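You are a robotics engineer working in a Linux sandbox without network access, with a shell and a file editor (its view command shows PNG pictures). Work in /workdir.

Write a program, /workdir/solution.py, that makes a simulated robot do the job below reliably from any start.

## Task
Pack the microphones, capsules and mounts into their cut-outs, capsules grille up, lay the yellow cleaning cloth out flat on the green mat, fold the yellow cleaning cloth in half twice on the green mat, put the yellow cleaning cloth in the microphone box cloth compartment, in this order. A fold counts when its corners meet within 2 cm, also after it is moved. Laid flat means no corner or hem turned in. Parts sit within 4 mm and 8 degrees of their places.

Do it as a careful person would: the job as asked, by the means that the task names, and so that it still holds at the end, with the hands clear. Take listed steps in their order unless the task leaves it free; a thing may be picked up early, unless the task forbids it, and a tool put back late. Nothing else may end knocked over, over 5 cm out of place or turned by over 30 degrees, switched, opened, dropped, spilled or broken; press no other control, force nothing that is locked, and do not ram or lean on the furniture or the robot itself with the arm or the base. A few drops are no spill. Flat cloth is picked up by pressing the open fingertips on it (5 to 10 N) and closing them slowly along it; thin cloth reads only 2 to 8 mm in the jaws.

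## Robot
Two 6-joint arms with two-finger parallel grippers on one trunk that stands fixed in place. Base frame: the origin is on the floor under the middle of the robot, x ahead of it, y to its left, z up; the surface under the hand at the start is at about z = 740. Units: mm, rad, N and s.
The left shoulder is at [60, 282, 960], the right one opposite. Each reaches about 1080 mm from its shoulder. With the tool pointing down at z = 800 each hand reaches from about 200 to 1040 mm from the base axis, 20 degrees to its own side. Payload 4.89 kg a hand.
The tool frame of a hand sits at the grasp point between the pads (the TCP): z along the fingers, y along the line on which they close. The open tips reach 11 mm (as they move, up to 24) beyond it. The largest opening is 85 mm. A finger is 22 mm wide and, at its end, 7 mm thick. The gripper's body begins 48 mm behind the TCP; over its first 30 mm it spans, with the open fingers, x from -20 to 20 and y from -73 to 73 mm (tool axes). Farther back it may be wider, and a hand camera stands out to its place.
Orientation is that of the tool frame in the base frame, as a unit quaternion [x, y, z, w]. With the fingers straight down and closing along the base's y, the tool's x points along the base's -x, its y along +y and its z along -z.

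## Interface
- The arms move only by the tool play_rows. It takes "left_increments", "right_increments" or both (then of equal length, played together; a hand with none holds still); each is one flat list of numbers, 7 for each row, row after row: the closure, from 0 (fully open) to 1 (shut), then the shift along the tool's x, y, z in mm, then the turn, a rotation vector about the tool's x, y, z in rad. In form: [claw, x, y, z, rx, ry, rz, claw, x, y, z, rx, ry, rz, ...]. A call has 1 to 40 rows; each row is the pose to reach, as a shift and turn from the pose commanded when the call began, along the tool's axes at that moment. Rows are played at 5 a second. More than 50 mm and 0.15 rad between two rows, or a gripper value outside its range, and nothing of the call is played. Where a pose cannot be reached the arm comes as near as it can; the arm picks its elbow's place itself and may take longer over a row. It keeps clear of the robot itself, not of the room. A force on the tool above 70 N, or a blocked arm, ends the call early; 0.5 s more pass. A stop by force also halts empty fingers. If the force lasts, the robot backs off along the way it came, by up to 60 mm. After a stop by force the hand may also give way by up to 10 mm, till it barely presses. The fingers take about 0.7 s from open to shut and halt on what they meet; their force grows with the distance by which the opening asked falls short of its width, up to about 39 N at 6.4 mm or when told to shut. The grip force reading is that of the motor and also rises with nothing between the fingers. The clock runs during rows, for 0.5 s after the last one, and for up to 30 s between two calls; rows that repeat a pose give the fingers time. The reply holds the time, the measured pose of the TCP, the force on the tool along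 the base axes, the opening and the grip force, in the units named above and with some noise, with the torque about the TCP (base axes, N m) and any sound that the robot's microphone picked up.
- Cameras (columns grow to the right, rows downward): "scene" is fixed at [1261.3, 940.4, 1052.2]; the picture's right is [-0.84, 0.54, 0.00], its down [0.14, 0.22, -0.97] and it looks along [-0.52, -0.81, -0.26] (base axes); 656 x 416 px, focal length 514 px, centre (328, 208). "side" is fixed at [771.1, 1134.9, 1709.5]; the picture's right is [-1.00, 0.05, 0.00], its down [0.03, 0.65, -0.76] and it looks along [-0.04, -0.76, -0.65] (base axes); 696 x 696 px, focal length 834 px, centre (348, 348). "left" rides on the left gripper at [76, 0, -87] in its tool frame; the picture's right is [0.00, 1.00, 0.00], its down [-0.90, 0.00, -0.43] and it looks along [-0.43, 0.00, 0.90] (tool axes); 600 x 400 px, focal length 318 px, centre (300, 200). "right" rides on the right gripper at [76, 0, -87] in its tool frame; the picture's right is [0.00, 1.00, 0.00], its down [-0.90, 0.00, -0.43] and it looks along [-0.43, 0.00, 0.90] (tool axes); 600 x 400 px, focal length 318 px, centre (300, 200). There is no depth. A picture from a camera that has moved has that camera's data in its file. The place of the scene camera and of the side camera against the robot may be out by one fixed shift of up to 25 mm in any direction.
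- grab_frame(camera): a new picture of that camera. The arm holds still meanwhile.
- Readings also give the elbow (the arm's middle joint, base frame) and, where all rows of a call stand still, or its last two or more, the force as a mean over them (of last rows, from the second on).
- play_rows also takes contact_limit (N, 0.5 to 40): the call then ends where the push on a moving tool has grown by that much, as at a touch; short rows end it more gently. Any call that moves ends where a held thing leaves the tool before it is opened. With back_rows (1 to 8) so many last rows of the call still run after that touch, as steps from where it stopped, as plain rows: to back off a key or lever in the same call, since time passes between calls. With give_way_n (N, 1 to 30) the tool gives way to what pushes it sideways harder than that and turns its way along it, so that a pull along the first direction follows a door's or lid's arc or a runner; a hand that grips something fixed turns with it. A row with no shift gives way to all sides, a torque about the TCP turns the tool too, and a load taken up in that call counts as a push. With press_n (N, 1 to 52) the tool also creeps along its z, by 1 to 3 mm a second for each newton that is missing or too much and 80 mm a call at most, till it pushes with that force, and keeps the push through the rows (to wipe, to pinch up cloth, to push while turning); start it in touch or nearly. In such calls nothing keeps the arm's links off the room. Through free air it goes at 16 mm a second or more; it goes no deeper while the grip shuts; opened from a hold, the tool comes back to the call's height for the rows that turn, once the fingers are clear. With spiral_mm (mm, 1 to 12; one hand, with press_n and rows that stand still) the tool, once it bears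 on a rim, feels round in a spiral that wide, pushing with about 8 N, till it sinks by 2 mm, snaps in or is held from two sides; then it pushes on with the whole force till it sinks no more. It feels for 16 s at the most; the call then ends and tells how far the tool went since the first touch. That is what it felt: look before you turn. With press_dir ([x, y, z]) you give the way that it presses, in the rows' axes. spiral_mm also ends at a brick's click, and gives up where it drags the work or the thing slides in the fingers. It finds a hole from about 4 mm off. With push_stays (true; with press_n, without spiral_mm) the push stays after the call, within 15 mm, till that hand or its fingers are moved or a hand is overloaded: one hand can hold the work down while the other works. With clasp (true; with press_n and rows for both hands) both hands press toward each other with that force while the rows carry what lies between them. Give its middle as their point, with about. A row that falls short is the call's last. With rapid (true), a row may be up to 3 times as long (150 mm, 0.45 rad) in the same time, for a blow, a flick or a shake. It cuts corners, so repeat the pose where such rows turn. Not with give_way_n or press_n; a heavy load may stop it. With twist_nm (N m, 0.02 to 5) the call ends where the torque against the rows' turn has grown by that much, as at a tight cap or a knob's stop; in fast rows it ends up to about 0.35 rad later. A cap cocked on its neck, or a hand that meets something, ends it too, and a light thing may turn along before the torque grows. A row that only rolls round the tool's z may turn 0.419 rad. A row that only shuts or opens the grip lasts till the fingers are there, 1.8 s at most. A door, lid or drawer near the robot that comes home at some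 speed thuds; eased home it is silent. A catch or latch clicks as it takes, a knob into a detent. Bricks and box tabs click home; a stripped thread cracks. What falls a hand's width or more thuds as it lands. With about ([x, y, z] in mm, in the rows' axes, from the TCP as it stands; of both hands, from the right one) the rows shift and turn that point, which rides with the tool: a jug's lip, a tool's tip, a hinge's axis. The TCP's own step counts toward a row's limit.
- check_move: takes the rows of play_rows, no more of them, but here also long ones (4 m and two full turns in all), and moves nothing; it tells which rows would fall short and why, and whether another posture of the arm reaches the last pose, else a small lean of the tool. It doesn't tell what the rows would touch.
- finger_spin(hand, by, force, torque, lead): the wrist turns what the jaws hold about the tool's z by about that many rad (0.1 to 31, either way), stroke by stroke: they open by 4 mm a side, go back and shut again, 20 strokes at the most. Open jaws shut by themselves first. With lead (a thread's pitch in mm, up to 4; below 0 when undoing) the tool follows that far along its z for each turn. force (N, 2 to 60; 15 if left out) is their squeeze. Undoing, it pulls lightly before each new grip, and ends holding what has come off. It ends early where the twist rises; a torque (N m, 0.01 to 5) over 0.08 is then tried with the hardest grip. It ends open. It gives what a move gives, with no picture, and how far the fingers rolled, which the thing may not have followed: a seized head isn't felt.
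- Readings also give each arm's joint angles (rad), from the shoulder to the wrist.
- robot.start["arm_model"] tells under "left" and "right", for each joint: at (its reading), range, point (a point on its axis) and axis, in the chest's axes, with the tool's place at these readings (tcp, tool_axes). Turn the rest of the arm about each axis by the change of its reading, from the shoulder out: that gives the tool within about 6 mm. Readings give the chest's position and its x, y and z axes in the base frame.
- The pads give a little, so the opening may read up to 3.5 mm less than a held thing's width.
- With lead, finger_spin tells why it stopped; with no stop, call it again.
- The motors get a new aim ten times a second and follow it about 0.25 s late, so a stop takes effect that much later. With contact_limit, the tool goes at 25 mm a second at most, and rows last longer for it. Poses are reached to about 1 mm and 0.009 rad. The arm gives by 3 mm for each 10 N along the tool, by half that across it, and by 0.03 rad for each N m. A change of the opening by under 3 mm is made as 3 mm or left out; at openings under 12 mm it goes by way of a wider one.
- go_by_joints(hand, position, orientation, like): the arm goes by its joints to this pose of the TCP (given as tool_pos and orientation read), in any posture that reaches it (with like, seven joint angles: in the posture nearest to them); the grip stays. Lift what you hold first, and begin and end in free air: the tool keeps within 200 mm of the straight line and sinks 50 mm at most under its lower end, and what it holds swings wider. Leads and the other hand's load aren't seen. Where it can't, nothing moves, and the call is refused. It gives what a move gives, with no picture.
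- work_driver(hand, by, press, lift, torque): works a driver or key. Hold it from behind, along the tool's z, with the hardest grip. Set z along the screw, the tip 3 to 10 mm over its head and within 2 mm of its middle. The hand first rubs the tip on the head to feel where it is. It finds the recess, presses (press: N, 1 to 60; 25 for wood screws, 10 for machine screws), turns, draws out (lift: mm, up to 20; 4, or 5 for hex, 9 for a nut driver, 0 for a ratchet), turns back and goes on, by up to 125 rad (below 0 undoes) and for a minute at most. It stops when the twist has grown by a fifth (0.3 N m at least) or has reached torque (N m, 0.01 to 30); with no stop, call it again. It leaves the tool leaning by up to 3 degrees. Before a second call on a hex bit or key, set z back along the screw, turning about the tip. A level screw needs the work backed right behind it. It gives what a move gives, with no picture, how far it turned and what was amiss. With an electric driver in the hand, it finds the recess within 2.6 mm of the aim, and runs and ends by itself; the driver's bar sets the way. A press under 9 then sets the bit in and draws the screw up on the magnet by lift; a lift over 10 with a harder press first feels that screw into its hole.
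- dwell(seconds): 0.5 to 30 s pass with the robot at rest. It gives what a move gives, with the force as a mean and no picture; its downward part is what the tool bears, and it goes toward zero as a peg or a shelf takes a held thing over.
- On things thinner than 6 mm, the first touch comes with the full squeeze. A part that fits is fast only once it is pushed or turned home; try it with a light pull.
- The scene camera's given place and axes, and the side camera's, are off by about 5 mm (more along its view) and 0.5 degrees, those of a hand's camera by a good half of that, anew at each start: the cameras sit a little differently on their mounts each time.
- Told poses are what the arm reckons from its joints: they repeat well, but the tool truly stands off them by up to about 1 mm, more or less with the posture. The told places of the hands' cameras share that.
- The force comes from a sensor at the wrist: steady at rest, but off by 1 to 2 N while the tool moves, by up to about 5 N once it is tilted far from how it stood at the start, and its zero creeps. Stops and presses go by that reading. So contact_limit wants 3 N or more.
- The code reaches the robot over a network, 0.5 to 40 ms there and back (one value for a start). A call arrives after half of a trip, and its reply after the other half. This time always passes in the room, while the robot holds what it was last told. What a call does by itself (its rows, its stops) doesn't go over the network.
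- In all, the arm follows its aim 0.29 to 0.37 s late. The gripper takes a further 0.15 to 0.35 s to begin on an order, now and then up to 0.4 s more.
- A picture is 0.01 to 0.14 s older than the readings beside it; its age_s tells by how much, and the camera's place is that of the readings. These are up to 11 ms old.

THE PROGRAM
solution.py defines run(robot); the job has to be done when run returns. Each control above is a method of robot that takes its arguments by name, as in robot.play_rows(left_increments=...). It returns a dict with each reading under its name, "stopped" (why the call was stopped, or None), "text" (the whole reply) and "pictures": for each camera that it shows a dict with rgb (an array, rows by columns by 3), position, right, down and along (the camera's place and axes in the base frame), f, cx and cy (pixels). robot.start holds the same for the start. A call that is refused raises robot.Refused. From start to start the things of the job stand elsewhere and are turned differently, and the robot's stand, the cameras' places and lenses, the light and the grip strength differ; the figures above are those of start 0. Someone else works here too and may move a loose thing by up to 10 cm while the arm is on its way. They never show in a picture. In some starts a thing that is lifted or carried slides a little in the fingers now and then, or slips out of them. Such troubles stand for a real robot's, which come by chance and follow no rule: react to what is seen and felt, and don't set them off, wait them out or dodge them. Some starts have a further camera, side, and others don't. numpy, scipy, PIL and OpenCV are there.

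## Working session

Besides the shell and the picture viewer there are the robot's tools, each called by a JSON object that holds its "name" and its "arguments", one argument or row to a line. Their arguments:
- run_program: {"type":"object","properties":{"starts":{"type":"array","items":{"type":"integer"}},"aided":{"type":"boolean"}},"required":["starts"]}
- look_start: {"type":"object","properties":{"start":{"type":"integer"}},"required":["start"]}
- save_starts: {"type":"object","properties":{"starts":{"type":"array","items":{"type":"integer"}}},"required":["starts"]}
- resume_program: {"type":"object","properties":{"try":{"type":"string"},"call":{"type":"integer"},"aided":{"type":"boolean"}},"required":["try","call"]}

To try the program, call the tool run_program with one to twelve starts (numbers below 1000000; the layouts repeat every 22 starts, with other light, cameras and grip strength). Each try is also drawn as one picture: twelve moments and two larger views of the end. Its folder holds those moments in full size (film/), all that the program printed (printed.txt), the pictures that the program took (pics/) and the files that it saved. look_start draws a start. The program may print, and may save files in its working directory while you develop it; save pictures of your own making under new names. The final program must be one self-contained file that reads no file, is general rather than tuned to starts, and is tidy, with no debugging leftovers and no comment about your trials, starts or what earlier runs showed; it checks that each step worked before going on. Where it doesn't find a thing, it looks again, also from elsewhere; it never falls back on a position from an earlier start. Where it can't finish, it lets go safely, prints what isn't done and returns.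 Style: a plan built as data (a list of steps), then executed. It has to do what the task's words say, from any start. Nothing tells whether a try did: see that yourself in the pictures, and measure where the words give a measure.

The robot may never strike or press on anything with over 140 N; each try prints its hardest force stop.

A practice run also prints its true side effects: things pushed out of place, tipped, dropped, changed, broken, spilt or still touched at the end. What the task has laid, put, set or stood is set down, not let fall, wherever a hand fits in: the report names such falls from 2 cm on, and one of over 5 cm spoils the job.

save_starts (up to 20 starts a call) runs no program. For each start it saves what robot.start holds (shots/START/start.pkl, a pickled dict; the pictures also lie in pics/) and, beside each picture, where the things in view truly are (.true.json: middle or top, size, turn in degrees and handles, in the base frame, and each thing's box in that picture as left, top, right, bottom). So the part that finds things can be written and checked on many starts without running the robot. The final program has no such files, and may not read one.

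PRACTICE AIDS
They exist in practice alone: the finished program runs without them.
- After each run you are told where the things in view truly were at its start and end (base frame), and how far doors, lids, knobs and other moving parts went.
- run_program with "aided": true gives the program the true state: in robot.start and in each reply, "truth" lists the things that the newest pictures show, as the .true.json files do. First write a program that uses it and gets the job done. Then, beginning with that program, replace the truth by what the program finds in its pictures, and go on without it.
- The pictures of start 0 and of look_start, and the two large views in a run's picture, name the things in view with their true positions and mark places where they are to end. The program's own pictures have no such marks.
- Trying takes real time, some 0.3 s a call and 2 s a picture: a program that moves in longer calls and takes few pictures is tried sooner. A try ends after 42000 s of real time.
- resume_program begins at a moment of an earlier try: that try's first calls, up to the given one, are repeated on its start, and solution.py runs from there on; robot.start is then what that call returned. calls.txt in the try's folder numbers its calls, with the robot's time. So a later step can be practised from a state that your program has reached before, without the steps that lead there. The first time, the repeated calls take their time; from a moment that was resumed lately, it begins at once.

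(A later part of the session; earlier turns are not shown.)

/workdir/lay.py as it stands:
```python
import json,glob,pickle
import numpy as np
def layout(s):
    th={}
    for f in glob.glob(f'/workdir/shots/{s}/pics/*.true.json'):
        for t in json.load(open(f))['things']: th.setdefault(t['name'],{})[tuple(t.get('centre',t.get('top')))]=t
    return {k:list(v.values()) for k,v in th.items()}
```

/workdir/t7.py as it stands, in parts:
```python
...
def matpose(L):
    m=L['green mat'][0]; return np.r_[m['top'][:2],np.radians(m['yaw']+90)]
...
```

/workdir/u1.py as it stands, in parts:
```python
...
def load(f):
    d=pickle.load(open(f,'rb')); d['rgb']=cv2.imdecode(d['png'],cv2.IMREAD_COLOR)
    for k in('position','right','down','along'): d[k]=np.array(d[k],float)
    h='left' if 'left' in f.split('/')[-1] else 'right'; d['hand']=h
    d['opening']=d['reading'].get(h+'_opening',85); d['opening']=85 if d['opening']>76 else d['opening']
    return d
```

```bash
cd /workdir; cat fin/a_motion.py
```

```text
"""Packs a microphone kit, then lays out, folds and stows its cleaning cloth, guided by the hands' cameras."""
import itertools
from collections import namedtuple
from contextlib import suppress
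from functools import partial

import cv2
import numpy as np
from scipy import ndimage, optimize
from scipy.spatial.transform import Rotation

HANDS = ("left", "right")
UP = np.array([0.0, 0.0, 1.0])
TIP = 24.0            # the shut fingertips end this far beyond the TCP
FULL_OPEN = 85.0
TABLE = 740.0
CAMERA = np.array([76.0, 0.0, -87.0 - TIP])       # from the fingertips, in the tool's axes


class Halt(Exception):
    """A step cannot go on."""


class Hopeless(Halt):
    """A step cannot go on, and another try would not help."""


# ---------------------------------------------------------------- geometry and motion

def other_than(hand):
    return HANDS[hand == HANDS[0]]


def unit(v):
    return np.asarray(v, float) / max(np.linalg.norm(v), 1e-9)


def heading(angle):
    return np.array([np.cos(angle), np.sin(angle), 0.0])


def angle_of(v):
    return float(np.arctan2(v[1], v[0]))


def wrap(angle, period=2 * np.pi):
    return (angle + period / 2) % period - period / 2


def at(point, z):
    return np.array([point[0], point[1], z], float)


def turn(vector):
    return Rotation.from_rotvec(vector).as_matrix()


def tool_down(yaw, lean=0.0):
    """Tool axes with the camera looking toward `yaw`, the fingers leaning that way by `lean`."""
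    return turn(UP * yaw) @ turn([0.0, -lean, 0.0]) @ np.diag([-1.0, 1.0, -1.0])


class Arm:
    """Geometry of one arm and the pose and opening that it was last told."""
    UPPER_ARM, FOREARM = 425.0, 392.0
    LONGEST, SHORTEST, ROLL = 806.0, 170.0, 2.9

    def __init__(self, name, start):
        self.name = name
        points = np.array(start["arm_model"][name]["point"], float)
        self.base = points[0] + np.array(start["chest position"], float)
        self.offset = 135.0 * np.sign(points[0][1])
        self.opening = min(start[name + "_opening"], FULL_OPEN)
        self.sync(start)

    def sync(self, reply):
        self.axes = Rotation.from_quat(reply[self.name + "_orientation"]).as_matrix()
        self.tip = np.array(reply[self.name + "_tool_pos"], float) + TIP * self.axes[:, 2]

    def bearing(self, point):
        return angle_of(point - self.base)

    def wrist(self, tip, axes):
        """The way that the arm points, the way of the wrist's link, and the wrist's place from the shoulder."""
        last = tip - (242.0 + TIP) * axes[:, 2] - self.base
        radius = max(np.hypot(last[0], last[1]), abs(self.offset))
        ahead = heading(angle_of(last) + np.arcsin(self.offset / radius))
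        link = unit(np.cross(axes[:, 2], np.cross(UP, ahead)))
        return ahead, link, last - 100.0 * link

    def posture(self, tip, axes):
        """Distance from the shoulder to the wrist, and the roll of the last joint."""
        ahead, link, wrist = self.wrist(tip, axes)
        span = np.hypot(wrist @ ahead, wrist[2])
        return (span if wrist @ ahead > 0 else 0.0), np.arctan2(-link @ axes[:, 1], -link @ axes[:, 0])

    def reaches(self, tip, axes, margin=0.0):
        span, roll = self.posture(tip, axes)
        return self.SHORTEST + margin <= span <= self.LONGEST - margin and abs(roll) <= self.ROLL

    def stretched(self, tip, axes):
        """The axes, leaned along the arm by as little as brings the tip within reach."""
        span = self.posture(tip, axes)[0]
        if self.SHORTEST <= span <= self.LONGEST:
            return axes
        hinge = np.cross(heading(self.bearing(tip)), UP) * (1.0 if span > self.LONGEST else -1.0)
        best, least = axes, np.inf
        for lean in np.arange(0.01, 1.0, 0.01):
            leaned = turn(hinge * lean) @ axes
            if leaned[2, 2] > -0.55:
                break
            span = self.posture(tip, leaned)[0]
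            miss = max(span - self.LONGEST, self.SHORTEST - span)
            if miss < least:
                best, least = leaned, miss
            if miss <= 0:
                break
        return best

    def upright(self, point, yaw, wish=0.0, most=0.5):
        """The lean about the closing line, as near to the wish as may be, that reaches down to this point; or None."""
        for lean in sorted(np.arange(-most, most + 0.01, 0.02), key=lambda lean: abs(lean - wish)):
            if all(self.reaches(point + UP * rise, tool_down(yaw, lean), 3.0) for rise in (0, 30)):
                return lean
        return None

    def body(self, tip, axes, opening):
        """Balls (x, y, z, radius) that stand for the hand with its camera and the arm, with the room that the robot keeps round it."""
        half = opening / 2
        fingers = [(half + 4, -12, 13), (half + 10, -40, 16), (18 + 0.9 * half, -55, 20), (45 + 0.24 * half, -88, 22)]
        hand = np.array([(0, sign * y, z, radius) for y, z, radius in fingers for sign in (-1, 1)] + [
            (0, 0, -95, 32), (0, 0, -135, 42), (-45, 0, -110, 22), (*CAMERA, 24), (0, 0, -180, 45), (0, 0, -266, 55)], float)
        hand[:, :3] = tip + hand[:, :3] @ axes.T
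        ahead, _, wrist = self.wrist(tip, axes)
        end = ahead * (wrist @ ahead) + UP * wrist[2]
        span = np.clip(np.linalg.norm(end), self.SHORTEST, self.LONGEST)
        rise = np.arctan2(end[2], end @ ahead) + np.arccos(
            (self.UPPER_ARM ** 2 + span ** 2 - self.FOREARM ** 2) / (2 * self.UPPER_ARM * span))
        elbow = self.UPPER_ARM * (np.cos(rise) * ahead + np.sin(rise) * UP)
        inward = np.cross(ahead, UP) * self.offset
        links = [(np.r_[[wrist, (wrist + end) / 2], np.linspace(end, elbow, 7)], 52.0),
                 ([elbow + inward / 2], 100.0), ([elbow + inward], 108.0), (inward + np.linspace(elbow, 0 * elbow, 7)[1:], 90.0)]
        return np.concatenate([hand] + [np.c_[self.base + points, np.full(len(points), radius)] for points, radius in links])

    def spelled(self, tip, axes):
        """A pose as tip, lean and yaw; between two of them the roll goes the way round that the last joint allows."""
        lean = unit(np.cross(-UP, axes[:, 2])) * np.arccos(np.clip(-axes[2, 2], -1.0, 1.0))
        free = self.bearing(tip) + wrap(self.posture(tip, axes)[1])
        return np.r_[tip, lean, free + wrap(angle_of(-(turn(-lean) @ axes)[:, 0]) - free)]


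class Rig:
    """Moves the fingertips of one or both hands through waypoints in the base frame."""

    def __init__(self, robot):
        self.robot = robot
        self.reply = robot.start
        self.arms = {name: Arm(name, robot.start) for name in HANDS}

    def read(self, hand, what):
        return self.reply[f"{hand}_{what}"]

    def gap(self, rows):
        """The least distance between the arms in these rows; a hand without rows stands still."""
        one, other = (np.array([arm.body(*pose) for pose in rows.get(hand, [(arm.tip, arm.axes, arm.opening)])])
                      for hand, arm in self.arms.items())
        one, other = one[:, :, None], other[:, None]
        return (np.linalg.norm(one[..., :3] - other[..., :3], axis=-1) - one[..., 3] - other[..., 3]).min()

    def rows(self, ways, step):
        """Rows (tip, axes, opening) for each hand; the hands pass their waypoints together."""
        last = {hand: (self.arms[hand].tip, self.arms[hand].axes, self.arms[hand].opening) for hand in ways}
        rows = {hand: [last[hand]] for hand in ways}
        for index in range(max(map(len, ways.values()))):
            ends = {}
            for hand, way in ways.items():
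                given = tuple(way[min(index, len(way) - 1)]) + (None, None)
                goal = tuple(old if new is None else new for old, new in zip(last[hand], given))
                ends[hand] = [np.r_[self.arms[hand].spelled(*pose[:2]), pose[2]] for pose in (last[hand], goal)]
                last[hand] = goal
            count = max(max(np.linalg.norm((end - start)[:3]) / step, np.linalg.norm((end - start)[3:7]) / 0.14, 1.0)
                        for start, end in ends.values())
            for share in np.linspace(0.0, 1.0, int(np.ceil(count - 1e-6)) + 1)[1:]:
                goals = {}
                for hand, (start, end) in ends.items():
                    mix = start + share * (end - start)
                    goals[hand] = mix[:3], self.arms[hand].stretched(mix[:3], turn(mix[3:6]) @ tool_down(mix[6])), mix[7]
                self.extend(rows, goals)
        return {hand: own[1:] for hand, own in rows.items()}

    @staticmethod
    def extend(rows, goals):
        """Adds each hand's goal to its rows, in as many steps as the robot needs."""
        starts = {hand: rows[hand][-1] for hand in goals}
        spins = {hand: Rotation.from_matrix(goals[hand][1] @ starts[hand][1].T).as_rotvec() for hand in goals}
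        count = int(max(max((np.linalg.norm(goals[hand][0] - starts[hand][0]) + TIP * np.linalg.norm(spin)) / 49.5,
                            np.linalg.norm(spin) / 0.148) for hand, spin in spins.items())) + 1
        for share in np.arange(1, count + 1) / count:
            for hand, (tip, axes, opening) in starts.items():
                rows[hand].append((tip + share * (goals[hand][0] - tip), turn(share * spins[hand]) @ axes,
                                   opening + share * (goals[hand][2] - opening)))

    def play(self, rows, **options):
        """Plays the rows and returns why they were stopped, or None."""
        for first in range(0, max(map(len, rows.values())), 40):
            increments = {}
            for hand, own in rows.items():
                arm, flat = self.arms[hand], []
                for tip, axes, opening in own[first:first + 40]:
                    flat.append(np.clip(1.0 - opening / FULL_OPEN, 0.0, 1.0))
                    flat.extend(arm.axes.T @ (tip - arm.tip - TIP * (axes[:, 2] - arm.axes[:, 2])))
                    flat.extend(Rotation.from_matrix(arm.axes.T @ axes).as_rotvec())
                increments[hand + "_increments"] = [float(value) for value in flat]
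            self.reply = self.robot.play_rows(**increments, **options)
            stopped = self.reply["stopped"]
            for hand, own in rows.items():
                arm = self.arms[hand]
                arm.tip, arm.axes, arm.opening = own[first:first + 40][-1]
                miss = np.linalg.norm(arm.tip - TIP * arm.axes[:, 2] - self.read(hand, "tool_pos"))
                if miss > 15.0 and not stopped:
                    stopped = f"the {hand} hand fell short"
            if stopped or "press_n" in options:
                for hand in rows:
                    self.arms[hand].sync(self.reply)
            if stopped:
                return stopped
        return None

    def move(self, step=45.0, hold=0, options=None, **ways):
        """ways: for each hand a list of (tip, axes, opening); None keeps what was before."""
        rows = self.rows(ways, step)
        if self.gap(rows) < min(-6.0, self.gap({}) - 3.0):
            log("MEET", round(self.gap(rows)), round(self.gap({})))
            return "the arms would meet"
        return self.play({hand: own + own[-1:] * hold for hand, own in rows.items()}, **(options or {}))

    def picture(self, camera):
        return self.robot.grab_frame(camera=camera)["pictures"][camera]
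```

```bash
cd /workdir; python3 - <<'E'
from lay import layout; from t7 import matpose
import pickle,numpy as np,json
for n in range(22):
    s=pickle.load(open(f'shots/{n}/start.pkl','rb'))
    L=layout(n); print(n,np.round(matpose(L),2), [ (k,np.round(v[0]['centre'][:2])) for k,v in L.items() if 'box' in k][:1])
L=layout(15)
for k,v in L.items(): print(k,[(x.get('centre'),x.get('size')) for x in v][:2])
E
python3 -c "
import cv2,numpy as np
a=cv2.imread('/workdir/shots/15/pics/000_side.png');b=cv2.imread('/workdir/shots/15/pics/000_scene.png');c=cv2.imread('/workdir/shots/15/pics/000_left.png')
H=np.zeros((820,1360,3),np.uint8);H[:696,:696]=a;H[:416,700:1356]=b;H[420:820,700:1300]=c;cv2.imwrite('/workdir/v/a.jpg',H)"
```

```text
  File "<stdin>", line 5, in <module>
KeyError: 'centre'
```

View /workdir/v/a.jpg

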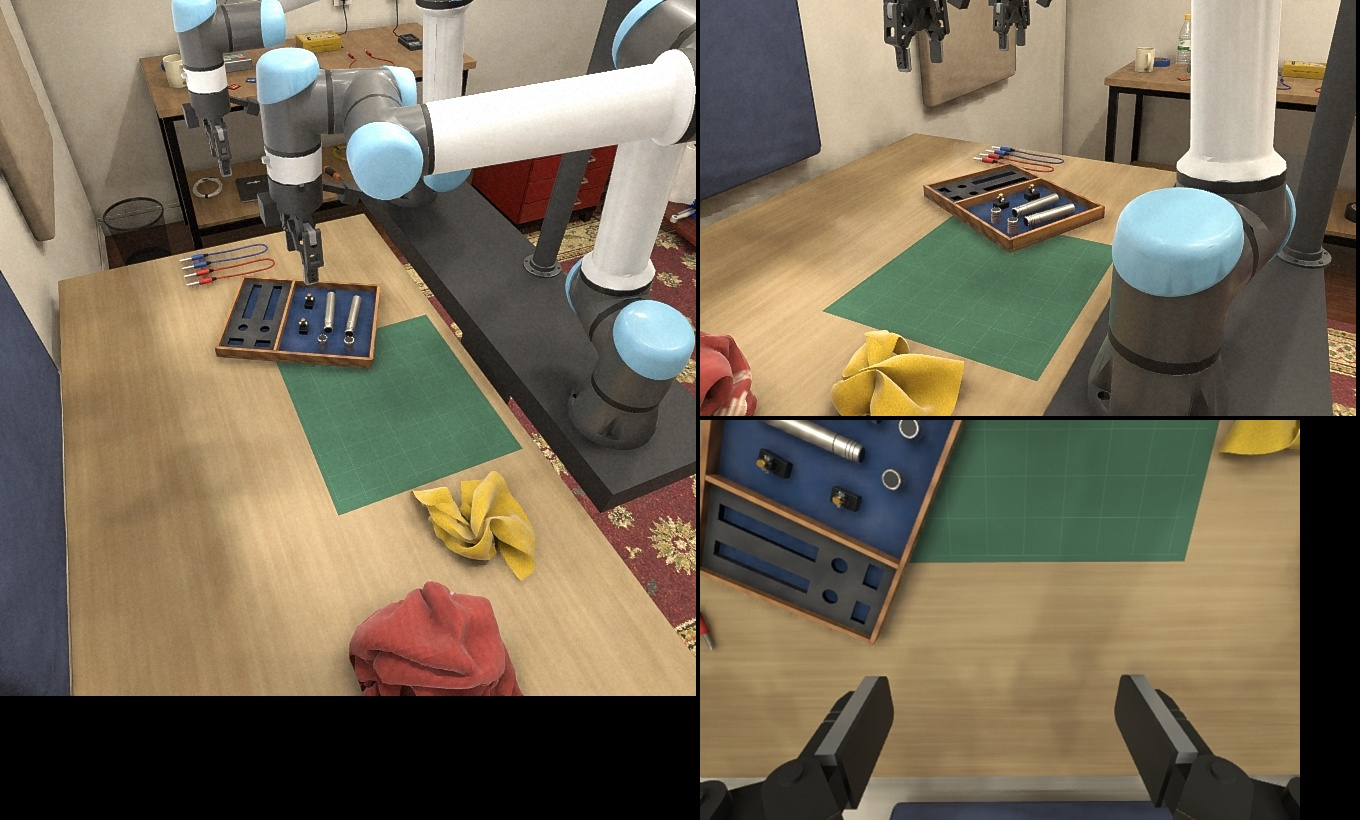

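```bash
cd /workdir; for d in runs/049_*; do echo $d $(tail -1 $d/calls.txt | cut -c1-60) $(stat -c %y $d/calls.txt | cut -c12-19) $(tr '\n' '|' < $d/printed.txt | cut -c1-200); done; stat -c '%y %n' runs/048*/calls.txt | tail -1; stat -c '%y %n' runs/050*/calls.txt; cat /tmp/fake6.out | tail -n +9 | cut -c1-260
```

```text
runs/049_start3302 517 1410.5 s play_rows 00:00:00 All steps are done.|
runs/049_start3303 581 1527.1 s play_rows 00:00:00 All steps are done.|
runs/049_start3305 697 1867.3 s play_rows 00:00:00 fold the cloth in half: the cloth's sides and corners do not meet as they should|All steps are done.|
runs/049_start3306 290 660.0 s play_rows 00:00:00 All steps are done.|
runs/049_start3308 683 1841.1 s play_rows 00:00:00 All steps are done.|
runs/049_start3309 628 1695.3 s play_rows 00:00:00 All steps are done.|
runs/049_start3311 646 1663.5 s play_rows 00:00:00 fold the cloth in half: the cloth's sides and corners do not meet as they should|All steps are done.|
runs/049_start3313 294 712.6 s play_rows 00:00:00 All steps are done.|
runs/049_start3316 598 1464.7 s play_rows 00:00:00 lay the cloth out flat: the cloth is out of reach|lay the cloth out flat: the cloth is out of reach|lay the cloth out flat: the cloth is out of reach|lay the cloth out flat: the cloth is out of reach|
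runs/049_start3318 374 895.5 s play_rows 00:00:00 All steps are done.|
runs/049_start3320 448 1106.2 s play_rows 00:00:00 All steps are done.|
runs/049_start3321 403 1009.8 s play_rows 00:00:00 All steps are done.|
1970-01-01 00:00:00.000000000 +0000 runs/048_start2308/calls.txt
1970-01-01 00:00:00.000000000 +0000 runs/050_start4400/calls.txt
1970-01-01 00:00:00.000000000 +0000 runs/050_start4401/calls.txt
1970-01-01 00:00:00.000000000 +0000 runs/050_start4402/calls.txt
1970-01-01 00:00:00.000000000 +0000 runs/050_start4404/calls.txt
1970-01-01 00:00:00.000000000 +0000 runs/050_start4406/calls.txt
1970-01-01 00:00:00.000000000 +0000 runs/050_start4407/calls.txt
1970-01-01 00:00:00.000000000 +0000 runs/050_start4410/calls.txt
1970-01-01 00:00:00.000000000 +0000 runs/050_start4412/calls.txt
1970-01-01 00:00:00.000000000 +0000 runs/050_start4414/calls.txt
1970-01-01 00:00:00.000000000 +0000 runs/050_start4416/calls.txt
1970-01-01 00:00:00.000000000 +0000 runs/050_start4417/calls.txt
1970-01-01 00:00:00.000000000 +0000 runs/050_start4419/calls.txt
8 t=313 cpu=36 parking [  11.5 -364.7] [ 204.1 -126.6   21.9  -10. ]; edge -213.0; DRAW; S-1 -36; S1 0; POSES [0.22, 0.15]; POSES [0.3, 0.5]; POSES [0.12]; POSES [0.22, 0.15]; POSES [0.22, 0.15]; POSES [0.18, 0.34]; STOW 92 0 0.5
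9 t=335 cpu=41 parking [  55.2 -365.1] [275.7 -84.8 -42.5 -50. ]; edge -213.0; DRAW; S-1 -36; S1 0; POSES [0.22, 0.15]; POSES [0.14, 0.5]; POSES [0.13]; POSES [0.19, 0.2]; POSES [0.19, 0.2]; POSES [0.19, 0.2]; POSES [0.2, 0.52]; STOW 91 0 0.5
```

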